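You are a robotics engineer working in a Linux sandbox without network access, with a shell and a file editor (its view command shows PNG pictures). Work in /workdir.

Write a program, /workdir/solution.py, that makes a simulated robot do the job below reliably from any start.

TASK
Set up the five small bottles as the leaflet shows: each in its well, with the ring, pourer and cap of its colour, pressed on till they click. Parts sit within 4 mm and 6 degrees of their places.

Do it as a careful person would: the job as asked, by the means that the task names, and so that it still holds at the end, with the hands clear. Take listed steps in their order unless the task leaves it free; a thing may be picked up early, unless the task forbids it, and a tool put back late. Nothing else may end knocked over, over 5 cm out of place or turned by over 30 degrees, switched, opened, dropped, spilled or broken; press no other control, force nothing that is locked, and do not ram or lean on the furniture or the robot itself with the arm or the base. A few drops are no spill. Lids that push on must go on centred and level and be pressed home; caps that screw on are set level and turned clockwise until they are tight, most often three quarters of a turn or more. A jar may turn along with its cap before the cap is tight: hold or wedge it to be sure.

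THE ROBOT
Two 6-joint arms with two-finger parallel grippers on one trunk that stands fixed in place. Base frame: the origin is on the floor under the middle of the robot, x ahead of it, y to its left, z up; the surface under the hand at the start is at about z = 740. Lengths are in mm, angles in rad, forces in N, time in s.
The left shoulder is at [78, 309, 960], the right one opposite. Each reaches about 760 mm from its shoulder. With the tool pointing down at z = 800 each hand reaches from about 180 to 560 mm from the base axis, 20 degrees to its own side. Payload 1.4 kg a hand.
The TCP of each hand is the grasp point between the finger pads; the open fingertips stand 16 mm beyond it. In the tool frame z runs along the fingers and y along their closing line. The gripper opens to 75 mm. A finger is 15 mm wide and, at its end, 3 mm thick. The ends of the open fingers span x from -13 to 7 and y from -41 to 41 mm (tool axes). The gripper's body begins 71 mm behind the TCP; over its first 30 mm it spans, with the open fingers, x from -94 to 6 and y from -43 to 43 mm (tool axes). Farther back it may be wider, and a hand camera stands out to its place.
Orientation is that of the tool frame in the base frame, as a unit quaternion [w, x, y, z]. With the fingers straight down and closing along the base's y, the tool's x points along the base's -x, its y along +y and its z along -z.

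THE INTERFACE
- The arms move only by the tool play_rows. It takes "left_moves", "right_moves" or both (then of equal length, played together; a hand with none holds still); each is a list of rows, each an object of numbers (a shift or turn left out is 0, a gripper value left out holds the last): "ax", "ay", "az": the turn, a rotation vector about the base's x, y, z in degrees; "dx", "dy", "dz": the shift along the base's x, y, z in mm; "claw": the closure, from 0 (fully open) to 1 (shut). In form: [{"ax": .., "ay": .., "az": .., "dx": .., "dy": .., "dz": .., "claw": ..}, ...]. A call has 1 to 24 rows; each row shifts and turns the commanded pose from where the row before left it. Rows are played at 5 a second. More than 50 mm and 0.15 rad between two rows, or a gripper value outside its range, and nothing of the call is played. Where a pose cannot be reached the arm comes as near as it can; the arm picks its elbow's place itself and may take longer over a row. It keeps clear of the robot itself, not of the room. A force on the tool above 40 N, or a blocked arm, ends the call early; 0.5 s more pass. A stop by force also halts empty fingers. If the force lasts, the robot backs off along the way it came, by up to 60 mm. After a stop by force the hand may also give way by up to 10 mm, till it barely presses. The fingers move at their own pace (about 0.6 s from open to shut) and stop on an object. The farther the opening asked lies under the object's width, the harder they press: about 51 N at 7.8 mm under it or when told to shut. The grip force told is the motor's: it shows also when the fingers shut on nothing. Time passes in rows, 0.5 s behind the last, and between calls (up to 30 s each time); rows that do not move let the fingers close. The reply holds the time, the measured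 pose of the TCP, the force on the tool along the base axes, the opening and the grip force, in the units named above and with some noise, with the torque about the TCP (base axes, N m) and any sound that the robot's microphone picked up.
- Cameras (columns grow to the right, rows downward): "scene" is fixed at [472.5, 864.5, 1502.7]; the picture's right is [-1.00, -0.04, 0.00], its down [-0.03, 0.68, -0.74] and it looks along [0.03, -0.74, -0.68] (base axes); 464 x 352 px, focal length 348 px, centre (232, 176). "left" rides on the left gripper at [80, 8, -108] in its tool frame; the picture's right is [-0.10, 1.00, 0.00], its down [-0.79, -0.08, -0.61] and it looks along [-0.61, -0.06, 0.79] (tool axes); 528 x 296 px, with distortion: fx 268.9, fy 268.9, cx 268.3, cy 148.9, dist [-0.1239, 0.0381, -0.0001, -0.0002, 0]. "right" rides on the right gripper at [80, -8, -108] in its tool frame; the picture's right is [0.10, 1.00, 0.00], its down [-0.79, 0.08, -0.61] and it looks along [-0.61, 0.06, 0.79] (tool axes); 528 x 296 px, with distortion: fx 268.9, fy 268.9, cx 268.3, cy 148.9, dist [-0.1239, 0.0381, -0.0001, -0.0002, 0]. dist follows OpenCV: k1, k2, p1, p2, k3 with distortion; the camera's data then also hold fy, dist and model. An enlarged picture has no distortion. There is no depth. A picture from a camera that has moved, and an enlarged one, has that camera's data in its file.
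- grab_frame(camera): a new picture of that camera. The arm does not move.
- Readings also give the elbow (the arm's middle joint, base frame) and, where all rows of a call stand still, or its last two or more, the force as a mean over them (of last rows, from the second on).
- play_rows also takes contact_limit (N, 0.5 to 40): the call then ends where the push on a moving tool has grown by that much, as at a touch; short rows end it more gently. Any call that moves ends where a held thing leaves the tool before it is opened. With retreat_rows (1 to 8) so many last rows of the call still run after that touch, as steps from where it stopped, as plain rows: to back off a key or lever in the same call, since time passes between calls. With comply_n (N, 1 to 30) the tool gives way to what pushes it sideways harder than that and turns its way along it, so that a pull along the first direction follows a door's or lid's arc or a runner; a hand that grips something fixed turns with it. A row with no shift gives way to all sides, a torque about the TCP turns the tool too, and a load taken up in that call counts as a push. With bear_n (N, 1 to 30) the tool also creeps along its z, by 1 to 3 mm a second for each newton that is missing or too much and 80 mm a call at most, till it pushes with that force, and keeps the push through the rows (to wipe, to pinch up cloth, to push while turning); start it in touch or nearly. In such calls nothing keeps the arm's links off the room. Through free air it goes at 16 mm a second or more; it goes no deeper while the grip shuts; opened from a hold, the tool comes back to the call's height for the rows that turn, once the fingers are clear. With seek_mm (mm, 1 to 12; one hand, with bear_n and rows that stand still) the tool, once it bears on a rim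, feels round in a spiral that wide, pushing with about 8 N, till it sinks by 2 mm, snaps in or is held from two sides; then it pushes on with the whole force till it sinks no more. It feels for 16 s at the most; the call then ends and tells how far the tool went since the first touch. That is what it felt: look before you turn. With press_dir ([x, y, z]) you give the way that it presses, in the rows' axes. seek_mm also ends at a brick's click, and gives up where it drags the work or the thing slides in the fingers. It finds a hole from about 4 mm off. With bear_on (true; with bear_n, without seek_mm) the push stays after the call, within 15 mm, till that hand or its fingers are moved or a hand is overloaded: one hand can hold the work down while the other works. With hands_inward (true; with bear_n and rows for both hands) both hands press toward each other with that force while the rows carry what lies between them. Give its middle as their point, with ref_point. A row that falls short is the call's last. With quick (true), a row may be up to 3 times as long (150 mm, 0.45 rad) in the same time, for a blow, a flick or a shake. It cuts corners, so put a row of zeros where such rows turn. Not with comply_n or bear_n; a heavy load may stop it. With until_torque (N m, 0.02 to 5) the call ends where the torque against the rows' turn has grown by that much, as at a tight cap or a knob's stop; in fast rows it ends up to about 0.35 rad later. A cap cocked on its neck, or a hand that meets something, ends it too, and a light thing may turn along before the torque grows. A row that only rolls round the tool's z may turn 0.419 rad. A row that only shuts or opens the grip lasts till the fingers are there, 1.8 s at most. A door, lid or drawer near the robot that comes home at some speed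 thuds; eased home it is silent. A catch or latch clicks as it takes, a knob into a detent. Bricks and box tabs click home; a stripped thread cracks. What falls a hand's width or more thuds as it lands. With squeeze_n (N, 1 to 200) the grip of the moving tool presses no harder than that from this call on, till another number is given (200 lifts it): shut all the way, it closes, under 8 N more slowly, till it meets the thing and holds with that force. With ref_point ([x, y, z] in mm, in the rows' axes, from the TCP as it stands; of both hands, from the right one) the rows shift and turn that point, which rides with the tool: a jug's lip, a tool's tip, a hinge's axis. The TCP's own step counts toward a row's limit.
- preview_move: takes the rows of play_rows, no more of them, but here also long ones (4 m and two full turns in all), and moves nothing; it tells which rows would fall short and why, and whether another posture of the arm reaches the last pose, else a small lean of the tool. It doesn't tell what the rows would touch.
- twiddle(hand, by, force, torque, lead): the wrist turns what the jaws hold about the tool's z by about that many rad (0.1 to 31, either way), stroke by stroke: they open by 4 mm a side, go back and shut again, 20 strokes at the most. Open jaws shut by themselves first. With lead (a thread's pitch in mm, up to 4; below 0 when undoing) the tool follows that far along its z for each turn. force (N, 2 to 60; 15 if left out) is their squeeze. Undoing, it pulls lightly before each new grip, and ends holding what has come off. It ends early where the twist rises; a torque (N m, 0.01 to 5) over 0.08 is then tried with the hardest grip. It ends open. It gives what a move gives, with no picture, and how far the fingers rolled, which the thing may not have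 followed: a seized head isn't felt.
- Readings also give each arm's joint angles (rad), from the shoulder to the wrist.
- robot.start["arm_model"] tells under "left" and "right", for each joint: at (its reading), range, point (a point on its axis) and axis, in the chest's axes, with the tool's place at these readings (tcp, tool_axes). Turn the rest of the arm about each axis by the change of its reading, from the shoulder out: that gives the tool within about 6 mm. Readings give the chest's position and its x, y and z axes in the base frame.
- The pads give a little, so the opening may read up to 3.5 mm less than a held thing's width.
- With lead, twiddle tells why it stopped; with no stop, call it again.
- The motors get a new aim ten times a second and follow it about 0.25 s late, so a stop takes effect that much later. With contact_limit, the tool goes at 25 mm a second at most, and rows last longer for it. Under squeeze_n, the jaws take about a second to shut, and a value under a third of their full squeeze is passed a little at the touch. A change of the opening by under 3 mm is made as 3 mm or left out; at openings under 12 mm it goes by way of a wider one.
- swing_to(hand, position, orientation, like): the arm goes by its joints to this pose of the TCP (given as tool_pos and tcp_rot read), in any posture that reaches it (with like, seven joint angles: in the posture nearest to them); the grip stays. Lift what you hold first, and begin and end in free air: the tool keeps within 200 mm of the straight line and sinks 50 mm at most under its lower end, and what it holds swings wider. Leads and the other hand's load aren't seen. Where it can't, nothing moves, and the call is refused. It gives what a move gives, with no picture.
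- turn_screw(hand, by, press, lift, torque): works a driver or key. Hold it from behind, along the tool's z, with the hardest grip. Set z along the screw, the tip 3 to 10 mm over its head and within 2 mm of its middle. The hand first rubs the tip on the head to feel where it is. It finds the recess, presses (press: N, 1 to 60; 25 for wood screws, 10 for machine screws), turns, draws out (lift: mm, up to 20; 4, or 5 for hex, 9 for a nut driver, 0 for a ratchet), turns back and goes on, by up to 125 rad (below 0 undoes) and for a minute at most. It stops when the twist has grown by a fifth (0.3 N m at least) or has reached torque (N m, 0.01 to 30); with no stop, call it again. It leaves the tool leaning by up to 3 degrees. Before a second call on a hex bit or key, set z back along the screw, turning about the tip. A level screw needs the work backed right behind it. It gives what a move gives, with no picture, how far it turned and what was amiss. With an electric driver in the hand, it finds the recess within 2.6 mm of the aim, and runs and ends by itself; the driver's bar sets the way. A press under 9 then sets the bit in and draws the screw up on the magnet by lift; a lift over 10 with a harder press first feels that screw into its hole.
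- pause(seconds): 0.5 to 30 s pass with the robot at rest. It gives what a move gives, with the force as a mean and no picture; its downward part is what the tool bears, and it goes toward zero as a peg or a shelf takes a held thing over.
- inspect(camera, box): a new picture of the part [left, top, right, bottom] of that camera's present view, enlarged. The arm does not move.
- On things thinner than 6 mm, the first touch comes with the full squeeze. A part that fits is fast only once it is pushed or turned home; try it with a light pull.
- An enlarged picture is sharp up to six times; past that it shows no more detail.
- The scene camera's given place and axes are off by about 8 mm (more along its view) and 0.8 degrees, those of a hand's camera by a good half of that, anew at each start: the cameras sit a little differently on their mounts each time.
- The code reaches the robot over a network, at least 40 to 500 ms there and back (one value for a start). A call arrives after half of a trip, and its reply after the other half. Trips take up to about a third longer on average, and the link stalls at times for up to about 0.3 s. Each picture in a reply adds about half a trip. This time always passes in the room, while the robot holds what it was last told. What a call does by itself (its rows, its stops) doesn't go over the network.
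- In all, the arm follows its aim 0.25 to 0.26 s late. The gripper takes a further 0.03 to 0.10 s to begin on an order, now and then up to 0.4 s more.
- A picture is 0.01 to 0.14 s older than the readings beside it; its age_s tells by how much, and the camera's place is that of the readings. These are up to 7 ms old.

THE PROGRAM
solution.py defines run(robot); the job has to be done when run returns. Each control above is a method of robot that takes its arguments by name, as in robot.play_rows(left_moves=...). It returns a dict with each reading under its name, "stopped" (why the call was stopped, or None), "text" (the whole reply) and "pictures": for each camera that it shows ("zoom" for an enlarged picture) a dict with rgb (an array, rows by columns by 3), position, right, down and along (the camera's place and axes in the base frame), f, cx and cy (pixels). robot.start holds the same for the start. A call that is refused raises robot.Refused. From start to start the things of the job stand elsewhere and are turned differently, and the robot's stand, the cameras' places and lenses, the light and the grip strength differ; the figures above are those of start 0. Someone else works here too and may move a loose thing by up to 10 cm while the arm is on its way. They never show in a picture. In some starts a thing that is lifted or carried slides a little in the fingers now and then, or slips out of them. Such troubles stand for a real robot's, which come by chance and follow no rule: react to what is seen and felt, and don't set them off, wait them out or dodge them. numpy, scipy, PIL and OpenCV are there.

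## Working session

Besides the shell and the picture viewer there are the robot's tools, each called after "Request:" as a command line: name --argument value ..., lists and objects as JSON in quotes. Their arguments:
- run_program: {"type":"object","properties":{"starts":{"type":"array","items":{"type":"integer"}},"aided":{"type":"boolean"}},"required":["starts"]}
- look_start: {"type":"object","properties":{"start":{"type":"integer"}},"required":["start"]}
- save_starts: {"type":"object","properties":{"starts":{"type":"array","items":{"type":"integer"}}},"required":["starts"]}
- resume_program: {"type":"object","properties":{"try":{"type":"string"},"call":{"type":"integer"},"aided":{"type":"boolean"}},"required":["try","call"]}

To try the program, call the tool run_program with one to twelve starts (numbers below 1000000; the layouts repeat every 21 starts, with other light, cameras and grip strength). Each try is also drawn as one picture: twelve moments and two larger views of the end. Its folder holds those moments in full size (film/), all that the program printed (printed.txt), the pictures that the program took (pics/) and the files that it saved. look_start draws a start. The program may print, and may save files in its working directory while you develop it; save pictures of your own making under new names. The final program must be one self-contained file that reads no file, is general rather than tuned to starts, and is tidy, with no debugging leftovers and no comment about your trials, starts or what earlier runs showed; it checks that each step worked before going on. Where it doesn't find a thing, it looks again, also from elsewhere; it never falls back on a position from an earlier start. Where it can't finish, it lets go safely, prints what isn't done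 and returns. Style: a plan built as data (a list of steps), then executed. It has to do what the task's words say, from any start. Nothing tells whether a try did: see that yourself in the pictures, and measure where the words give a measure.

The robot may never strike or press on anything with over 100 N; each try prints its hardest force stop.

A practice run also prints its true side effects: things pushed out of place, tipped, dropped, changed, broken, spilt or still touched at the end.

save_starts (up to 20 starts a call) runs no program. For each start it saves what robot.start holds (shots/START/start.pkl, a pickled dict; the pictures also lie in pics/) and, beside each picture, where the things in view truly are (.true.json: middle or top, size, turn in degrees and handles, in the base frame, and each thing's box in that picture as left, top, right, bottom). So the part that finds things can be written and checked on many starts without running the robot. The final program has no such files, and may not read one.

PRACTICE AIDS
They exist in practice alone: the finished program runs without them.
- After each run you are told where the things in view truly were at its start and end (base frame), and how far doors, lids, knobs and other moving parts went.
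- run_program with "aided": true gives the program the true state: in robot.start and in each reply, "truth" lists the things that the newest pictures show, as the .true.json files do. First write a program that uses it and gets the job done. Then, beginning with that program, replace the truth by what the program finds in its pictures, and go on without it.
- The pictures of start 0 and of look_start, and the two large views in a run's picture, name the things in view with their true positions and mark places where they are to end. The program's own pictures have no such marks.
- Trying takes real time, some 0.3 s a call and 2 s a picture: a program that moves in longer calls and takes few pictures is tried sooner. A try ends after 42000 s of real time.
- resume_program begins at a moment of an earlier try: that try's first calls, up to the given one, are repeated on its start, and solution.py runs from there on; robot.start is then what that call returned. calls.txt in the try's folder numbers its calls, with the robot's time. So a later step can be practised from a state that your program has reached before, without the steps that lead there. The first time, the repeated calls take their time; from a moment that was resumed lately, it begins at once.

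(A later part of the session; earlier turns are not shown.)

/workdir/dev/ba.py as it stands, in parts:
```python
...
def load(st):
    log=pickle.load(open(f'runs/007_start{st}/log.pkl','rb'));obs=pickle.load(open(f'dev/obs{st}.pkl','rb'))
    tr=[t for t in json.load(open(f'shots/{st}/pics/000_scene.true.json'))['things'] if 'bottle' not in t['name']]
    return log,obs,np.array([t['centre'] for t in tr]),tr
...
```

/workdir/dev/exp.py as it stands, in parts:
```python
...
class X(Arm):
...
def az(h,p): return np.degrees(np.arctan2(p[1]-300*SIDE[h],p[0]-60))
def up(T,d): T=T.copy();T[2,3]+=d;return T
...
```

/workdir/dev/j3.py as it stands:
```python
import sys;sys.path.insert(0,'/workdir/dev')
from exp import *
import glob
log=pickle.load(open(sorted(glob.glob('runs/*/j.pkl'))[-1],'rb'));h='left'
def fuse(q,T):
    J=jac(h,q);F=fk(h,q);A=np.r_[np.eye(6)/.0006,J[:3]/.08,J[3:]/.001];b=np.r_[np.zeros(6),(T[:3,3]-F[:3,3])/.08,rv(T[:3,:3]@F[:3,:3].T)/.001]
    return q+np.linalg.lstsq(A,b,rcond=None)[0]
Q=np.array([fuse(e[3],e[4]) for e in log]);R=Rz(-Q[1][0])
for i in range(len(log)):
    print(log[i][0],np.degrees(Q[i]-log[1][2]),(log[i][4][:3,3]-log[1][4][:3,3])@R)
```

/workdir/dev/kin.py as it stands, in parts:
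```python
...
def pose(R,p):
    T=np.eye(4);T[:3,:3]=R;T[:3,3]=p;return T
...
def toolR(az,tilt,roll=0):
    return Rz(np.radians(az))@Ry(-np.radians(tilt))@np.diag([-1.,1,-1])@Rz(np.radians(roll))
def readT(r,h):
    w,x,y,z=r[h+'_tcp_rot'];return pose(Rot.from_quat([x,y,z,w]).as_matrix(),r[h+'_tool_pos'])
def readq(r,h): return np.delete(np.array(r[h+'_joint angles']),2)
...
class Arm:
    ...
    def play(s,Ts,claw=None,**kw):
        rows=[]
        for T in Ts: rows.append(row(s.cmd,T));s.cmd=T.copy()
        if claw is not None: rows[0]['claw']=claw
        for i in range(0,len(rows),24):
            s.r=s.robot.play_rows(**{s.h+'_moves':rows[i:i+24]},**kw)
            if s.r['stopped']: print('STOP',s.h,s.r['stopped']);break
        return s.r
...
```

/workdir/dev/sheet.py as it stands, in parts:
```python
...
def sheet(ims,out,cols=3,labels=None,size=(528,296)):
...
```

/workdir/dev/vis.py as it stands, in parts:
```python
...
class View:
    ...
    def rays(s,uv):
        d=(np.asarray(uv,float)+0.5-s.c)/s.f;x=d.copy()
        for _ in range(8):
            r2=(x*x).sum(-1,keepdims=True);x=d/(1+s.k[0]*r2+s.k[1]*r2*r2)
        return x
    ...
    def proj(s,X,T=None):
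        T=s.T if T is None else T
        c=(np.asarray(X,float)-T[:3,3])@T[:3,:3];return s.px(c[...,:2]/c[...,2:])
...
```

Request:
run_program --starts '[0]' --aided true

```text
start 0: the program ran to its end; ended at 142 s after 114 calls; force stops 0; side effects: none; picture: runs/013_start0/film.png
truly, at the start (base frame, mm): small vodka bottle middle [493.0, -267.0, 817.0], turned 54.0 degrees; orange neck ring middle [729.0, 266.0, 748.0], turned 53.0 degrees; small schnapps bottle middle [478.0, 210.0, 817.0], turned 88.0 degrees; red neck ring middle [790.0, 394.0, 748.0], turned -34.0 degrees; small puree bottle middle [563.0, -225.0, 817.0], turned 180.0 degrees; purple neck ring middle [382.0, 52.0, 748.0], turned -104.0 degrees; small cordial bottle middle [584.0, 357.0, 817.0], turned 92.0 degrees; green neck ring middle [443.0, 374.0, 748.0], turned -179.0 degrees; small syrup bottle middle [551.0, 459.0, 817.0], turned -14.0 degrees; blue neck ring middle [436.0, 114.0, 748.0], turned -150.0 degrees; orange pourer middle [269.0, -133.0, 752.0], turned 102.0 degrees; orange dust cap middle [728.0, 338.0, 749.0], turned 66.0 degrees; red pourer middle [337.0, -302.0, 753.0], turned 111.0 degrees; red dust cap middle [490.0, 65.0, 749.0], turned 176.0 degrees; purple pourer middle [499.0, -152.0, 753.0], turned -172.0 degrees; purple dust cap middle [452.0, 491.0, 749.0], turned 74.0 degrees
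truly, at the end (base frame, mm): small vodka bottle middle [493.0, -267.0, 817.0], turned 54.0 degrees; orange neck ring middle [729.0, 266.0, 748.0], turned 53.0 degrees; small schnapps bottle middle [478.0, 210.0, 817.0], turned 88.0 degrees; red neck ring middle [790.0, 394.0, 748.0], turned -34.0 degrees; small puree bottle middle [563.0, -225.0, 817.0], turned 180.0 degrees; purple neck ring middle [382.0, 52.0, 748.0], turned -104.0 degrees; small cordial bottle middle [584.0, 357.0, 817.0], turned 92.0 degrees; green neck ring middle [443.0, 374.0, 748.0], turned -179.0 degrees; small syrup bottle middle [551.0, 459.0, 817.0], turned -14.0 degrees; blue neck ring middle [436.0, 114.0, 748.0], turned -150.0 degrees; orange pourer middle [269.0, -133.0, 752.0], turned 102.0 degrees; orange dust cap middle [728.0, 338.0, 749.0], turned 66.0 degrees; red pourer middle [337.0, -302.0, 753.0], turned 111.0 degrees; red dust cap middle [490.0, 65.0, 749.0], turned 176.0 degrees; purple pourer middle [499.0, -152.0, 753.0], turned -172.0 degrees; purple dust cap middle [452.0, 491.0, 749.0], turned 74.0 degrees
```

```bash
cd /workdir && python3 dev/j3.py
```

```text
arrive [ 0.01  0.01  0.   -0.   -0.01 -0.01] [ 0.05 -1.12  0.1 ]
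null [-0.12 -0.11  0.33 -0.38 -0.1  -0.1 ] [0. 0. 0.]
zero [-0.13 -0.13  0.39 -0.41 -0.11 -0.1 ] [-0.05  0.09 -0.1 ]
zero [-0.13 -0.13  0.39 -0.41 -0.11 -0.1 ] [-0.05  0.09 -0.1 ]
zero [-0.13 -0.13  0.39 -0.41 -0.11 -0.1 ] [-0.05  0.09 -0.1 ]
zero [-0.13 -0.13  0.39 -0.41 -0.11 -0.1 ] [-0.05  0.09 -0.1 ]
zero [-0.13 -0.13  0.4  -0.4  -0.11 -0.1 ] [-0.14  0.04 -0.2 ]
zero [-0.13 -0.13  0.4  -0.4  -0.11 -0.1 ] [-0.14  0.04 -0.2 ]
zero [-0.13 -0.13  0.4  -0.4  -0.11 -0.1 ] [-0.14  0.04 -0.2 ]
zero [-0.14 -0.14  0.4  -0.4  -0.11 -0.1 ] [-0.19  0.13 -0.2 ]
zero [-0.14 -0.13  0.4  -0.4  -0.11 -0.1 ] [-0.19  0.13 -0.3 ]
zero [-0.14 -0.13  0.4  -0.4  -0.11 -0.1 ] [-0.19  0.13 -0.3 ]
zero [-0.13 -0.14  0.41 -0.39 -0.11 -0.1 ] [-0.27  0.08 -0.3 ]
zero [-0.13 -0.14  0.41 -0.39 -0.11 -0.1 ] [-0.27  0.08 -0.3 ]
zero6 [-0.14 -0.14  0.42 -0.39 -0.11 -0.1 ] [-0.32  0.16 -0.4 ]
zero6 [-0.14 -0.14  0.42 -0.39 -0.11 -0.1 ] [-0.32  0.16 -0.4 ]
zero6 [-0.13 -0.16  0.49 -0.42 -0.11 -0.1 ] [-0.41  0.12 -0.5 ]
zero6 [-0.13 -0.16  0.49 -0.42 -0.11 -0.1 ] [-0.41  0.12 -0.5 ]
zero6 [-0.14 -0.17  0.49 -0.42 -0.11 -0.1 ] [-0.46  0.2  -0.5 ]
zero6 [-0.14 -0.12  0.48 -0.45 -0.11 -0.1 ] [-0.23  0.21 -0.8 ]
zero6 [-0.14 -0.12  0.48 -0.45 -0.11 -0.1 ] [-0.23  0.21 -0.8 ]
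zero6 [-0.15 -0.14  0.5  -0.44 -0.11 -0.09] [-0.23  0.21 -0.8 ]
pause [-0.15 -0.13  0.5  -0.44 -0.11 -0.09] [-0.23  0.21 -0.9 ]
pause [-0.14 -0.14  0.51 -0.43 -0.11 -0.09] [-0.32  0.16 -0.9 ]
pause [-0.15 -0.14  0.51 -0.43 -0.11 -0.09] [-0.37  0.25 -0.9 ]
pause [-0.15 -0.14  0.51 -0.43 -0.11 -0.09] [-0.37  0.25 -0.9 ]
pause [-0.15 -0.14  0.51 -0.43 -0.11 -0.09] [-0.37  0.25 -0.9 ]
pause [-0.15 -0.14  0.51 -0.43 -0.11 -0.09] [-0.37  0.25 -0.9 ]
pause [-0.15 -0.14  0.51 -0.43 -0.11 -0.09] [-0.37  0.25 -0.9 ]
pause [-0.14 -0.14  0.52 -0.42 -0.11 -0.09] [-0.46  0.2  -1.  ]
tiny [-0.14 -0.17  0.58 -0.46 -0.11 -0.09] [-0.46  0.2  -1.  ]
tiny [-0.14 -0.17  0.58 -0.46 -0.11 -0.09] [-0.46  0.2  -1.  ]
tiny [-0.14 -0.17  0.58 -0.46 -0.11 -0.09] [-0.46  0.2  -1.  ]
tiny [-0.14 -0.17  0.58 -0.46 -0.11 -0.09] [-0.46  0.2  -1.  ]
tiny [-0.15 -0.17  0.58 -0.46 -0.11 -0.09] [-0.51  0.29 -1.  ]
tiny [-0.15 -0.17  0.58 -0.46 -0.11 -0.09] [-0.51  0.29 -1.  ]
tiny [-0.16 -0.17  0.58 -0.46 -0.12 -0.09] [-0.51  0.29 -1.  ]
tiny [-0.16 -0.17  0.58 -0.46 -0.12 -0.09] [-0.51  0.29 -1.  ]
tiny [-0.16 -0.17  0.58 -0.46 -0.12 -0.09] [-0.51  0.29 -1.  ]
tiny [-0.16 -0.17  0.58 -0.46 -0.12 -0.09] [-0.51  0.29 -1.  ]
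tiny [-0.16 -0.17  0.58 -0.46 -0.12 -0.09] [-0.51  0.29 -1.  ]
tiny [-0.15 -0.17  0.59 -0.45 -0.12 -0.09] [-0.59  0.24 -1.1 ]
half [-0.15 -0.17  0.59 -0.45 -0.12 -0.09] [-0.59  0.24 -1.1 ]
half [-0.15 -0.17  0.6  -0.45 -0.12 -0.09] [-0.59  0.24 -1.2 ]
half [-0.1  -0.18  0.58 -0.46 -0.11 -0.08] [-0.52 -0.29 -1.  ]
half [-0.02 -0.19  0.56 -0.38 -0.    0.02] [-0.81 -0.8  -0.9 ]
half [-0.05 -0.2   0.55 -0.38 -0.03 -0.07] [-0.82 -0.58 -0.8 ]
half [-0.06 -0.21  0.61 -0.43 -0.03 -0.07] [-0.79 -0.44 -0.9 ]
half [-0.07 -0.22  0.61 -0.42 -0.03 -0.07] [-0.83 -0.35 -0.8 ]
half [-0.07 -0.22  0.61 -0.42 -0.03 -0.07] [-0.83 -0.35 -0.8 ]
half [-0.1  -0.2   0.54 -0.39 -0.11 -0.08] [-0.75 -0.3  -0.7 ]
half [-0.07 -0.2   0.54 -0.39 -0.03 -0.07] [-0.75 -0.3  -0.7 ]
half [-0.08 -0.19  0.54 -0.4  -0.03 -0.08] [-0.66 -0.26 -0.7 ]
half [-0.08 -0.19  0.54 -0.4  -0.03 -0.08] [-0.66 -0.26 -0.7 ]
j6 [-0.08 -0.2   0.53 -0.39 -0.03 -0.08] [-0.66 -0.26 -0.6 ]
j6 [-0.02 -0.2   0.52 -0.4  -0.    1.18] [-0.55 -1.68 -0.4 ]
j6 [-0.03 -0.21  0.56 -0.31 -0.01  0.3 ] [-1.07 -0.95 -0.9 ]
j6 [-0.21 -0.22  0.43 -0.19 -0.11  1.21] [-0.98 -0.09 -0.2 ]
j6 [ 0.03 -0.2   0.43 -0.11  0.04  0.4 ] [-1.23 -1.49 -0.6 ]
j6 [-0.13 -0.23  0.44 -0.18  0.01  1.18] [-1.05 -0.59 -0.2 ]
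j6 [-0.11 -0.19  0.41 -0.12 -0.1   0.21] [-1.06 -0.36 -0.5 ]
j6 [-0.13 -0.17  0.41 -0.12 -0.1   1.31] [-1.07 -0.95 -0.7 ]
j6 [-0.13 -0.21  0.42 -0.11 -0.11  0.28] [-1.16 -0.19 -0.4 ]
j6 [-0.05 -0.18  0.28 -0.03 -0.03  1.49] [-0.86 -1.74  0.  ]
j6 [-0.07 -0.15  0.21  0.06 -0.11  0.22] [-0.95 -0.76  0.  ]
j6 [-0.   -0.22  0.24  0.17 -0.02  1.39] [-1.47 -2.08  0.2 ]
j2 [ 0.05 -0.16  0.27  0.1   0.04  0.24] [-1.4  -1.59 -0.4 ]
j2 [0.08 0.73 0.32 0.02 0.07 0.23] [-1.3  -1.76 -9.1 ]
j2 [-0.06  0.6   0.53 -0.11  0.02  0.23] [-1.63 -0.57 -9.  ]
j2 [-0.09  0.8   0.99 -0.55 -0.01  0.24] [ -2.    -0.32 -13.  ]
j2 [-0.09  0.69  1.05 -0.49  0.01  0.23] [ -2.5   -0.25 -12.5 ]
j2 [ 0.04  0.77  1.02 -0.4   0.06  0.23] [ -2.67  -1.38 -13.3 ]
j2 [ 0.06  0.58  1.01 -0.15  0.2   0.22] [ -3.4  -1.1 -12.1]
j2 [0.04 1.25 0.4  0.17 0.05 0.1 ] [ -2.22  -1.36 -15.1 ]
j2 [-0.06  1.08  0.42  0.07  0.05  0.1 ] [ -1.95  -0.41 -13.3 ]
j2 [0.1  1.37 0.2  0.27 0.19 0.13] [ -1.76  -1.56 -15.1 ]
j2 [0.02 1.24 0.23 0.14 0.04 0.09] [ -1.42  -1.14 -13.8 ]
j2 [0.1  1.35 0.2  0.17 0.18 0.09] [ -1.45  -1.5  -14.7 ]
j2slow [-0.1   1.19  0.23  0.07  0.05  0.  ] [ -1.21   0.12 -13.1 ]
j2slow [-0.09  1.38  0.13  0.07  0.17 -0.13] [ -0.88   0.54 -14.2 ]
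j2slow [-0.05  1.24  0.12  0.07  0.08  0.  ] [ -0.8   -0.22 -12.8 ]
j2slow [ 0.11  1.35  0.1  -0.1   0.17  0.01] [ -0.15  -1.57 -13.3 ]
j2slow [-0.09  1.22  0.11 -0.    0.06 -0.01] [ -0.5    0.07 -12.3 ]
j2slow [ 0.07  1.37  0.1   0.05  0.19 -0.01] [ -0.67  -1.06 -13.9 ]
j2slow [ 0.03  1.18  0.12 -0.2   0.17  0.01] [  0.13  -0.84 -11.5 ]
j2slow [-0.    1.47  0.09 -0.01  0.18  0.01] [ -0.43  -0.47 -14.6 ]
j2slow [-0.14  1.12  0.21 -0.11  0.07  0.  ] [ -0.57   0.6  -11.8 ]
j2slow [-0.17  1.36  0.12 -0.1   0.05  0.01] [ -0.27   0.88 -13.5 ]
j2slow [-0.08  1.02  0.19 -0.05  0.15 -0.01] [ -0.51   0.29 -10.9 ]
j2slow [-0.09  1.3   0.11 -0.03  0.06 -0.  ] [ -0.36   0.03 -13.  ]
j2cl [ 0.05  1.1   0.24 -0.1   0.16  0.02] [ -0.67  -1.06 -11.8 ]
j2cl [-0.13  1.23  0.42 -0.34  0.07  0.02] [ -0.6    0.46 -13.8 ]
j2cl [-0.01  1.16  0.4   0.01  0.15 -0.01] [ -1.68  -0.48 -13.8 ]
j2cl [-0.02  1.    0.38 -0.14  0.17 -0.  ] [ -0.97  -0.31 -11.7 ]
j2cl [ 0.11  0.91  0.54 -0.33  0.19  0.02] [ -0.96  -1.57 -11.5 ]
j2cl [-0.1   1.    0.52 -0.35  0.06 -0.02] [ -0.9    0.18 -12.2 ]
j2cl [-0.03  0.88  0.56 -0.31  0.06  0.01] [ -1.18  -0.55 -11.4 ]
j2cl [-0.15  1.42  0.28 -0.13  0.05 -0.  ] [ -0.7    0.64 -15.1 ]
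j2cl [ 0.09  1.1   0.28 -0.24  0.16  0.  ] [ -0.33  -1.45 -11.8 ]
j2cl [-0.01  1.45  0.24 -0.13  0.18  0.01] [ -0.61  -0.34 -15.1 ]
j2cl [-0.09  1.32 -0.09  0.17 -0.02  0.01] [ -0.26  -0.15 -12.4 ]
j2cl [-0.02  1.44 -0.14  0.13  0.09 -0.11] [  0.16  -0.49 -13.1 ]
j2hold [-0.03  1.34 -0.    0.02  0.08  0.01] [ -0.07  -0.5  -12.8 ]
j2hold [ 0.1   1.42  0.03  0.01  0.2  -0.01] [ -0.25  -1.4  -13.8 ]
j2hold [-0.01  1.27  0.08 -0.04  0.07 -0.03] [ -0.19  -0.68 -12.5 ]
j2hold [ 0.06  1.35  0.2  -0.14  0.16 -0.  ] [ -0.39  -1.14 -13.9 ]
j2hold [-0.06  1.15  0.12 -0.01  0.06 -0.  ] [ -0.44  -0.24 -11.8 ]
j2hold [ 0.04  1.26  0.28 -0.13  0.15 -0.09] [ -0.76  -0.89 -13.6 ]
j2hold [ 0.07  1.12  0.31 -0.1   0.08 -0.01] [ -0.92  -1.43 -12.5 ]
j2hold [ 0.03  1.36  0.1  -0.01  0.18 -0.02] [ -0.45  -0.83 -13.6 ]
j2hold [ 0.03  1.06  0.09 -0.03  0.05 -0.02] [ -0.26  -1.18 -10.6 ]
j2hold [ 0.    1.26  0.11 -0.12  0.19 -0.09] [ -0.12  -0.41 -12.4 ]
j2hold [-0.01  1.21  0.01 -0.    0.17 -0.  ] [ -0.12  -0.41 -11.6 ]
j2hold [-0.    1.31  0.03  0.01  0.16 -0.02] [ -0.2   -0.46 -12.7 ]
```

```bash
cd /workdir && cat > solution.py <<'E'
import sys;sys.path.insert(0,'/workdir/dev')
from exp import *
def run(robot):
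    L=X(robot,'left');h='left';log=[]
    def rec(tag):
        r=robot.inspect(camera=h,box=[200,10,332,84]);log.append((tag,L.r['time_s'],ik(h,L.cmd),readq(r,h),readT(r,h),r['pictures']['zoom']))
    def cq(qs,**k): L.play([fk(h,q) for q in qs],**k)
    W=np.array([563.3,12.5,930]);P=pose(toolR(az(h,W),45),W);q0=ik(h,P)
    L.go(P);q=L.q;cq([q]);rec('null')
    for i in range(10): L.play([up(L.cmd,1*(-1)**i)]);rec('one')
    for i in range(10): cq([q+[0,.035*(i%2),0,0,0,0]]);rec('j2')
    for j,n,st in[(0,6,.1),(4,6,.2),(3,6,.3)]:
        for k in list(range(1,n+1))+list(range(n-1,-n-1,-1))+list(range(-n+1,1)):
            cq([q+np.radians(st*k)*np.eye(6)[j]]);rec('j%d'%(j+1))
    pickle.dump(log,open('j.pkl','wb'))
E
cat > dev/j4.py <<'E'
import sys;sys.path.insert(0,'/workdir/dev')
from exp import *
import glob
log=pickle.load(open(sorted(glob.glob('runs/*/j.pkl'))[-1],'rb'));h='left'
def fuse(q,T):
    J=jac(h,q);F=fk(h,q);A=np.r_[np.eye(6)/.0006,J[:3]/.08,J[3:]/.001];b=np.r_[np.zeros(6),(T[:3,3]-F[:3,3])/.08,rv(T[:3,:3]@F[:3,:3].T)/.001]
    return q+np.linalg.lstsq(A,b,rcond=None)[0]
Q=np.array([fuse(e[3],e[4]) for e in log])
g=lambda e:cv2.cvtColor(e[5]['rgb'],cv2.COLOR_RGB2GRAY)
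v0=View(log[0][5]);p0=cv2.goodFeaturesToTrack(g(log[0]),80,.05,8);D=290
X0=v0.T[:3,3]+np.c_[v0.rays(p0[:,0]),np.ones(len(p0))]*D@v0.T[:3,:3].T
M=np.linalg.inv(fk(h,Q[0]))@v0.T
for i,e in enumerate(log):
    v=View(e[5]);pr=v.proj(X0,fk(h,Q[i])@M).astype(np.float32)
    p,st,_=cv2.calcOpticalFlowPyrLK(g(log[0]),g(e),p0,pr[:,None].copy(),flags=cv2.OPTFLOW_USE_INITIAL_FLOW,winSize=(31,31));st=st[:,0]>0
    print(e[0],np.degrees(e[2]-log[0][2])[[0,1,3,4]],np.degrees(Q[i]-Q[0]),'seen',np.median((p-p0)[st,0],0)*D/v.f,'pred',np.median((pr-p0[:,0])[st],0)*D/v.f)
cv2.imwrite('pics/sheet.png',log[0][5]['rgb'][...,::-1])
E
```

```text
(no output)
```

Request:
run_program --starts '[0]' --aided true

```text
start 0: the program crashed; ended at 5 s after 3 calls; force stops 0; side effects: none; picture: runs/014_start0/film.png
truly, at the start (base frame, mm): small vodka bottle middle [493.0, -267.0, 817.0], turned 54.0 degrees; orange neck ring middle [729.0, 266.0, 748.0], turned 53.0 degrees; small schnapps bottle middle [478.0, 210.0, 817.0], turned 88.0 degrees; red neck ring middle [790.0, 394.0, 748.0], turned -34.0 degrees; small puree bottle middle [563.0, -225.0, 817.0], turned 180.0 degrees; purple neck ring middle [382.0, 52.0, 748.0], turned -104.0 degrees; small cordial bottle middle [584.0, 357.0, 817.0], turned 92.0 degrees; green neck ring middle [443.0, 374.0, 748.0], turned -179.0 degrees; small syrup bottle middle [551.0, 459.0, 817.0], turned -14.0 degrees; blue neck ring middle [436.0, 114.0, 748.0], turned -150.0 degrees; orange pourer middle [269.0, -133.0, 752.0], turned 102.0 degrees; orange dust cap middle [728.0, 338.0, 749.0], turned 66.0 degrees; red pourer middle [337.0, -302.0, 753.0], turned 111.0 degrees; red dust cap middle [490.0, 65.0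, 749.0], turned 176.0 degrees; purple pourer middle [499.0, -152.0, 753.0], turned -172.0 degrees; purple dust cap middle [452.0, 491.0, 749.0], turned 74.0 degrees
truly, at the end (base frame, mm): small vodka bottle middle [493.0, -267.0, 817.0], turned 54.0 degrees; orange neck ring middle [729.0, 266.0, 748.0], turned 53.0 degrees; small schnapps bottle middle [478.0, 210.0, 817.0], turned 88.0 degrees; red neck ring middle [790.0, 394.0, 748.0], turned -34.0 degrees; small puree bottle middle [563.0, -225.0, 817.0], turned 180.0 degrees; purple neck ring middle [382.0, 52.0, 748.0], turned -104.0 degrees; small cordial bottle middle [584.0, 357.0, 817.0], turned 92.0 degrees; green neck ring middle [443.0, 374.0, 748.0], turned -179.0 degrees; small syrup bottle middle [551.0, 459.0, 817.0], turned -14.0 degrees; blue neck ring middle [436.0, 114.0, 748.0], turned -150.0 degrees; orange pourer middle [269.0, -133.0, 752.0], turned 102.0 degrees; orange dust cap middle [728.0, 338.0, 749.0], turned 66.0 degrees; red pourer middle [337.0, -302.0, 753.0], turned 111.0 degrees; red dust cap middle [490.0, 65.0, 749.0], turned 176.0 degrees; purple pourer middle [499.0, -152.0, 753.0], turned -172.0 degrees; purple dust cap middle [452.0, 491.0, 749.0], turned 74.0 degrees
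Traceback (most recent call last):
  File "solution.py", line 9, in run
    L.go(P);q=L.q;cq([q]);rec('null')
                          ~~~^^^^^^^^
  File "solution.py", line 6, in rec
    r=robot.inspect(camera=h,box=[200,10,332,84]);log.append((tag,L.r['time_s'],ik(h,L.cmd),readq(r,h),readT(r,h),r['pictures']['zoom']))
                                                                                            ~~~~~^^^^^
  File "/workdir/dev/kin.py", line 45, in readq
    def readq(r,h): return np.delete(np.array(r[h+'_joint angles']),2)
                                              ~^^^^^^^^^^^^^^^^^^^
KeyError: 'left_joint angles'
```

```bash
cd /workdir && python3 dev/j4.py
```

```text
Traceback (most recent call last):
  File "/workdir/dev/j4.py", line 10, in <module>
    v0=View(log[0][5]);p0=cv2.goodFeaturesToTrack(g(log[0]),80,.05,8);D=290
            ~~~~~~^^^
IndexError: tuple index out of range
```

```bash
cd /workdir && sed -i 's/readq(r,h),readT(r,h)/L.q,L.T/' solution.py
```

```text
(no output)
```

Request:
run_program --starts '[0]' --aided true

```text
start 0: the program ran to its end; ended at 84 s after 187 calls; force stops 0; side effects: none; picture: runs/015_start0/film.png
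truly, at the start (base frame, mm): small vodka bottle middle [493.0, -267.0, 817.0], turned 54.0 degrees; orange neck ring middle [729.0, 266.0, 748.0], turned 53.0 degrees; small schnapps bottle middle [478.0, 210.0, 817.0], turned 88.0 degrees; red neck ring middle [790.0, 394.0, 748.0], turned -34.0 degrees; small puree bottle middle [563.0, -225.0, 817.0], turned 180.0 degrees; purple neck ring middle [382.0, 52.0, 748.0], turned -104.0 degrees; small cordial bottle middle [584.0, 357.0, 817.0], turned 92.0 degrees; green neck ring middle [443.0, 374.0, 748.0], turned -179.0 degrees; small syrup bottle middle [551.0, 459.0, 817.0], turned -14.0 degrees; blue neck ring middle [436.0, 114.0, 748.0], turned -150.0 degrees; orange pourer middle [269.0, -133.0, 752.0], turned 102.0 degrees; orange dust cap middle [728.0, 338.0, 749.0], turned 66.0 degrees; red pourer middle [337.0, -302.0, 753.0], turned 111.0 degrees; red dust cap middle [490.0, 65.0, 749.0], turned 176.0 degrees; purple pourer middle [499.0, -152.0, 753.0], turned -172.0 degrees; purple dust cap middle [452.0, 491.0, 749.0], turned 74.0 degrees
truly, at the end (base frame, mm): small vodka bottle middle [493.0, -267.0, 817.0], turned 54.0 degrees; orange neck ring middle [729.0, 266.0, 748.0], turned 53.0 degrees; small schnapps bottle middle [478.0, 210.0, 817.0], turned 88.0 degrees; red neck ring middle [790.0, 394.0, 748.0], turned -34.0 degrees; small puree bottle middle [563.0, -225.0, 817.0], turned 180.0 degrees; purple neck ring middle [382.0, 52.0, 748.0], turned -104.0 degrees; small cordial bottle middle [584.0, 357.0, 817.0], turned 92.0 degrees; green neck ring middle [443.0, 374.0, 748.0], turned -179.0 degrees; small syrup bottle middle [551.0, 459.0, 817.0], turned -14.0 degrees; blue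 neck ring middle [436.0, 114.0, 748.0], turned -150.0 degrees; orange pourer middle [269.0, -133.0, 752.0], turned 102.0 degrees; orange dust cap middle [728.0, 338.0, 749.0], turned 66.0 degrees; red pourer middle [337.0, -302.0, 753.0], turned 111.0 degrees; red dust cap middle [490.0, 65.0, 749.0], turned 176.0 degrees; purple pourer middle [499.0, -152.0, 753.0], turned -172.0 degrees; purple dust cap middle [452.0, 491.0, 749.0], turned 74.0 degrees
```

```bash
cd /workdir && python3 dev/j4.py
```

```text
null [0. 0. 0. 0.] [0. 0. 0. 0. 0. 0.] seen [0. 0.] pred [0. 0.]
one [ 0.   -0.03  0.21  0.  ] [ 0.01  0.05 -0.03  0.01 -0.01  0.01] seen [-0.01  0.04] pred [0.26 0.31]
one [0. 0. 0. 0.] [ 0.07  0.05 -0.02  0.02  0.09  0.02] seen [0.   0.06] pred [0.35 0.45]
one [ 0.   -0.03  0.21  0.  ] [ 0.17 -0.    0.    0.    0.11  0.03] seen [0.01 0.1 ] pred [ 1.42 -0.21]
one [0. 0. 0. 0.] [0.06 0.03 0.   0.   0.   0.01] seen [-0.    0.16] pred [0.75 0.34]
one [ 0.   -0.03  0.21  0.  ] [0.11 0.02 0.01 0.01 0.06 0.01] seen [-0.02  0.16] pred [1.06 0.28]
one [0. 0. 0. 0.] [0.14 0.03 0.01 0.01 0.08 0.  ] seen [0.   0.19] pred [1.26 0.36]
one [ 0.   -0.03  0.21  0.  ] [ 0.12  0.05 -0.03  0.01  0.05  0.01] seen [0.01 0.15] pred [1.27 0.29]
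one [0. 0. 0. 0.] [0.16 0.03 0.01 0.   0.08 0.02] seen [0.03 0.14] pred [1.59 0.18]
one [ 0.   -0.03  0.21  0.  ] [ 0.18  0.04 -0.03  0.03  0.1   0.01] seen [0.04 0.08] pred [1.61 0.02]
one [0. 0. 0. 0.] [0.19 0.04 0.01 0.   0.1  0.01] seen [0.06 0.11] pred [1.81 0.38]
j2 [0. 0. 0. 0.] [0.15 0.02 0.01 0.01 0.08 0.01] seen [0.07 0.14] pred [1.49 0.23]
j2 [ 0.    2.01  0.   -0.  ] [0.16 0.75 0.01 0.04 0.12 0.01] seen [0.57 8.31] pred [1.95 9.71]
j2 [0. 0. 0. 0.] [ 0.27  0.66 -0.02  0.18  0.12  0.01] seen [0.53 8.57] pred [3.22 9.13]
j2 [ 0.    2.01  0.   -0.  ] [ 0.21  0.96 -0.03  0.17  0.21 -0.  ] seen [0.22 9.97] pred [ 2.21 12.85]
j2 [0. 0. 0. 0.] [0.25 0.8  0.01 0.31 0.21 0.05] seen [ 0.3  12.52] pred [ 2.59 12.29]
j2 [ 0.    2.01  0.   -0.  ] [ 0.14  0.96 -0.04  0.38  0.24  0.01] seen [ 0.47 12.26] pred [ 1.19 14.32]
j2 [0. 0. 0. 0.] [0.15 0.83 0.01 0.29 0.19 0.03] seen [ 0.46 12.1 ] pred [ 1.43 12.57]
j2 [ 0.    2.01  0.   -0.  ] [ 0.03  1.12 -0.11  0.35  0.1   0.04] seen [ 0.47 12.01] pred [ 0.79 15.51]
j2 [0. 0. 0. 0.] [ 0.13  1.    0.01  0.25  0.18 -0.  ] seen [ 0.62 14.05] pred [ 1.45 14.45]
j2 [ 0.    2.01  0.   -0.  ] [0.21 1.09 0.03 0.09 0.18 0.02] seen [ 0.69 13.33] pred [ 2.56 14.72]
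j1 [ 0.1  0.   0.  -0. ] [0.17 1.04 0.36 0.18 0.1  0.02] seen [ 0.74 16.87] pred [ 2.66 18.54]
j1 [ 0.2  0.   0.  -0. ] [ 0.25  0.95  0.33  0.14  0.12 -0.01] seen [ 0.72 15.9 ] pred [ 3.45 16.57]
j1 [ 0.3  0.   0.  -0. ] [ 0.26  0.92  0.38  0.09  0.12 -0.  ] seen [ 0.85 15.69] pred [ 3.62 16.28]
j1 [ 0.4  0.   0.  -0. ] [0.3  0.9  0.37 0.08 0.12 0.03] seen [ 1.19 15.48] pred [ 4.06 15.93]
j1 [ 0.5  0.   0.  -0. ] [0.41 0.96 0.31 0.11 0.2  0.04] seen [ 3.12 15.07] pred [ 5.74 15.8 ]
j1 [ 0.6 -0.  -0.  -0. ] [0.53 0.9  0.34 0.15 0.19 0.03] seen [ 3.66 14.76] pred [ 7.   15.55]
j1 [ 0.5  0.   0.  -0. ] [0.5  0.87 0.37 0.09 0.11 0.03] seen [ 3.71 14.58] pred [ 7.02 15.17]
j1 [ 0.4  0.   0.  -0. ] [0.48 0.86 0.36 0.09 0.11 0.02] seen [ 4.38 14.39] pred [ 6.62 14.93]
j1 [ 0.3  0.   0.  -0. ] [0.44 0.89 0.3  0.13 0.1  0.01] seen [ 4.45 14.25] pred [ 6.08 14.97]
j1 [ 0.2  0.   0.  -0. ] [0.39 0.91 0.24 0.17 0.11 0.03] seen [ 3.75 14.11] pred [ 5.46 14.9 ]
j1 [ 0.1  0.   0.  -0. ] [0.3  0.93 0.23 0.16 0.09 0.01] seen [ 4.13 13.91] pred [ 4.47 15.08]
j1 [0. 0. 0. 0.] [0.3  0.94 0.23 0.15 0.22 0.07] seen [ 3.59 13.8 ] pred [ 3.68 15.26]
j1 [-0.1  0.   0.  -0. ] [0.29 0.87 0.28 0.08 0.22 0.02] seen [ 3.56 13.65] pred [ 3.33 14.47]
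j1 [-0.2  0.   0.  -0. ] [0.24 0.91 0.22 0.15 0.2  0.02] seen [ 3.51 13.49] pred [ 2.92 14.77]
j1 [-0.3  0.   0.  -0. ] [0.21 0.88 0.23 0.15 0.2  0.01] seen [ 3.37 13.34] pred [ 2.47 14.54]
j1 [-0.4  0.   0.  -0. ] [0.12 0.87 0.2  0.13 0.19 0.02] seen [ 3.08 13.3 ] pred [ 1.55 14.02]
j1 [-0.5  0.   0.  -0. ] [-0.04  0.89  0.17  0.19  0.11  0.01] seen [ 1.02 13.38] pred [-0.2  14.76]
j1 [-0.6  0.   0.   0. ] [-0.1   0.86  0.21  0.13  0.13  0.02] seen [ 0.12 13.45] pred [-1.11 14.51]
j1 [-0.5  0.   0.  -0. ] [-0.07  0.86  0.2   0.13  0.21  0.03] seen [ 0.03 13.24] pred [-1.23 14.46]
j1 [-0.4  0.   0.  -0. ] [-0.06  0.84  0.25  0.07  0.21  0.07] seen [-0.09 13.24] pred [-1.1 14.2]
j1 [-0.3  0.   0.  -0. ] [-0.01  0.85  0.21  0.14  0.23  0.08] seen [-0.07 13.07] pred [-0.67 14.35]
j1 [-0.2  0.   0.  -0. ] [0.01 0.8  0.25 0.09 0.2  0.02] seen [-0.12 13.  ] pred [-0.24 13.83]
j1 [-0.1  0.   0.  -0. ] [0.08 0.85 0.23 0.05 0.21 0.04] seen [-0.11 12.88] pred [ 0.69 13.71]
j1 [0. 0. 0. 0.] [0.12 0.83 0.23 0.05 0.2  0.02] seen [-0.11 12.82] pred [ 1.15 13.54]
j5 [0.  0.  0.  0.2] [0.12 0.83 0.23 0.05 0.2  0.02] seen [-0.13 12.77] pred [ 1.15 13.54]
j5 [0.  0.  0.  0.4] [0.12 0.83 0.22 0.06 0.2  0.02] seen [-0.14 12.67] pred [ 1.14 13.43]
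j5 [0.  0.  0.  0.6] [0.12 0.79 0.2  0.15 0.6  0.04] seen [-2.19 12.64] pred [-1.41 13.57]
j5 [0.  0.  0.  0.8] [0.12 0.8  0.19 0.14 0.6  0.04] seen [-2.21 12.55] pred [-1.31 13.52]
j5 [0. 0. 0. 1.] [0.18 0.75 0.21 0.14 0.9  0.05] seen [-3.96 12.52] pred [-2.51 13.24]
j5 [-0.   0.   0.   1.2] [0.09 0.82 0.12 0.19 0.9  0.03] seen [-3.94 12.36] pred [-3.69 13.65]
j5 [0. 0. 0. 1.] [0.11 0.77 0.2  0.1  0.88 0.04] seen [-3.93 12.23] pred [-3.23 13.13]
j5 [0.  0.  0.  0.8] [0.13 0.78 0.13 0.15 0.88 0.05] seen [-3.98 12.14] pred [-2.99 12.82]
j5 [0.  0.  0.  0.6] [0.14 0.74 0.22 0.04 0.82 0.04] seen [-3.96 11.92] pred [-2.51 12.51]
j5 [0.  0.  0.  0.4] [ 0.11  0.79 -0.14  0.58  0.78  0.07] seen [-4.   12.02] pred [-2.69 12.79]
j5 [0.  0.  0.  0.2] [ 0.2   0.81 -0.17  0.59  0.8   0.08] seen [-4.04 11.87] pred [-1.73 12.73]
j5 [0. 0. 0. 0.] [ 0.07  0.72 -0.09  0.54  0.28  0.02] seen [-1.49 11.86] pred [-0.2  12.07]
j5 [ 0.   0.   0.  -0.2] [ 0.1   0.73 -0.09  0.53  0.27  0.03] seen [-1.47 11.53] pred [ 0.18 12.09]
j5 [ 0.   0.  -0.  -0.4] [ 0.19  0.72 -0.09  0.54  0.26  0.07] seen [-1.43 11.44] pred [ 1.39 11.87]
j5 [-0.   0.   0.  -0.6] [ 0.07  0.72 -0.08  0.54 -0.2   0.01] seen [ 0.93 11.3 ] pred [ 2.79 11.98]
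j5 [ 0.   0.   0.  -0.8] [ 0.11  0.7  -0.04  0.48 -0.16  0.02] seen [ 0.93 11.26] pred [ 2.99 11.75]
j5 [ 0.  0.  0. -1.] [ 0.21  0.71 -0.1   0.53 -0.14  0.05] seen [ 0.95 11.2 ] pred [ 4.11 11.37]
j5 [ 0.   0.   0.  -1.2] [ 0.12  0.73 -0.09  0.53 -0.55  0.07] seen [ 3.94 10.84] pred [ 5.98 11.67]
j5 [ 0.  0.  0. -1.] [ 0.11  0.71 -0.09  0.54 -0.55  0.03] seen [ 3.32 10.93] pred [ 5.86 11.47]
j5 [ 0.   0.   0.  -0.8] [ 0.09  0.66 -0.04  0.45 -0.43  0.03] seen [ 3.9  10.77] pred [ 4.66 10.91]
j5 [-0.   0.   0.  -0.6] [ 0.11  0.71 -0.07  0.46 -0.44  0.02] seen [ 3.28 10.82] pred [ 5.12 11.27]
j5 [ 0.   0.  -0.  -0.4] [ 0.11  0.66 -0.03  0.47 -0.44  0.01] seen [ 3.28 10.75] pred [ 5.05 11.11]
j5 [ 0.   0.   0.  -0.2] [ 0.24  0.74 -0.15  0.57  0.18  0.06] seen [ 0.44 10.88] pred [ 2.53 11.53]
j5 [0. 0. 0. 0.] [ 0.21  0.65 -0.06  0.55  0.07  0.07] seen [ 0.43 10.98] pred [ 2.82 11.43]
j4 [0.  0.  0.3 0. ] [0.2  0.62 0.04 0.49 0.07 0.06] seen [ 0.42 11.21] pred [ 2.72 11.69]
j4 [ 0.   0.   0.6 -0. ] [0.19 0.61 0.03 0.57 0.1  0.01] seen [ 0.46 11.46] pred [ 2.41 12.08]
j4 [ 0.   0.   0.9 -0. ] [ 0.13  0.69 -0.04  0.95  0.02  0.04] seen [ 0.44 13.82] pred [ 2.2  15.11]
j4 [-0.   0.   1.2 -0. ] [0.1  0.64 0.03 0.87 0.09 0.03] seen [ 0.43 13.81] pred [ 1.4  14.72]
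j4 [-0.   0.   1.5 -0. ] [ 0.12  0.62 -0.01  1.17  0.08  0.04] seen [ 0.39 15.5 ] pred [ 1.77 16.24]
j4 [ 0.   0.   1.8 -0. ] [0.12 0.62 0.   1.2  0.09 0.01] seen [ 0.36 15.55] pred [ 1.57 16.42]
j4 [-0.   0.   1.5 -0. ] [ 0.2   0.66 -0.05  1.36  0.07  0.01] seen [ 0.38 16.14] pred [ 2.79 17.4 ]
j4 [-0.   0.   1.2 -0. ] [ 0.16  0.61 -0.02  1.3   0.11  0.02] seen [ 0.38 16.16] pred [ 2.06 16.86]
j4 [ 0.   0.   0.9 -0. ] [ 0.07  0.65 -0.    0.95  0.11  0.02] seen [ 0.44 13.77] pred [ 0.87 15.12]
j4 [ 0.   0.   0.6 -0. ] [ 0.14  0.65 -0.05  0.96  0.08  0.04] seen [ 0.45 13.75] pred [ 1.9  14.46]
j4 [0.  0.  0.3 0. ] [ 0.03  0.64 -0.06  0.8   0.09  0.05] seen [ 0.45 12.38] pred [ 0.47 13.41]
j4 [0. 0. 0. 0.] [ 0.09  0.62 -0.04  0.81  0.1   0.02] seen [ 0.43 12.3 ] pred [ 1.15 13.22]
j4 [ 0.   0.  -0.3  0. ] [ 0.2   0.59 -0.07  0.47  0.18  0.01] seen [ 0.48 10.19] pred [1.95 9.94]
j4 [ 0.   0.  -0.6 -0. ] [ 0.16  0.61 -0.1   0.53  0.1  -0.  ] seen [ 0.47 10.04] pred [ 1.93 10.35]
j4 [-0.   0.  -0.9 -0. ] [ 0.07  0.62 -0.08 -0.13  0.02  0.1 ] seen [0.54 5.59] pred [1.36 6.02]
j4 [ 0.   0.  -1.2 -0. ] [ 0.04  0.61 -0.15 -0.11  0.02  0.01] seen [0.57 5.35] pred [0.98 5.08]
j4 [ 0.   0.  -1.5 -0. ] [ 0.16  0.64 -0.17 -0.34  0.13  0.03] seen [0.51 3.55] pred [1.77 3.5 ]
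j4 [-0.   0.  -1.8 -0. ] [ 0.12  0.52 -0.01 -1.12  0.07  0.06] seen [ 0.62 -1.3 ] pred [ 1.66 -1.99]
j4 [ 0.   0.  -1.5 -0. ] [ 0.08  0.53  0.03 -1.14  0.1   0.07] seen [ 0.67 -1.07] pred [ 0.92 -1.46]
j4 [ 0.   0.  -1.2 -0. ] [ 0.11  0.6  -0.07 -0.93  0.09  0.05] seen [ 0.63 -0.32] pred [ 1.36 -0.24]
j4 [-0.   0.  -0.9 -0. ] [ 0.19  0.51  0.02 -1.02  0.1   0.07] seen [ 0.61 -0.34] pred [ 2.34 -1.05]
j4 [ 0.   0.  -0.6 -0. ] [ 0.08  0.58 -0.04 -0.79  0.08  0.06] seen [0.55 0.71] pred [1.   0.91]
j4 [ 0.   0.  -0.3  0. ] [ 0.06  0.58 -0.06 -0.76  0.08  0.01] seen [0.55 0.66] pred [0.74 0.98]
j4 [0. 0. 0. 0.] [ 0.14  0.63 -0.18  0.26  0.12  0.01] seen [0.39 6.91] pred [1.54 7.66]
```

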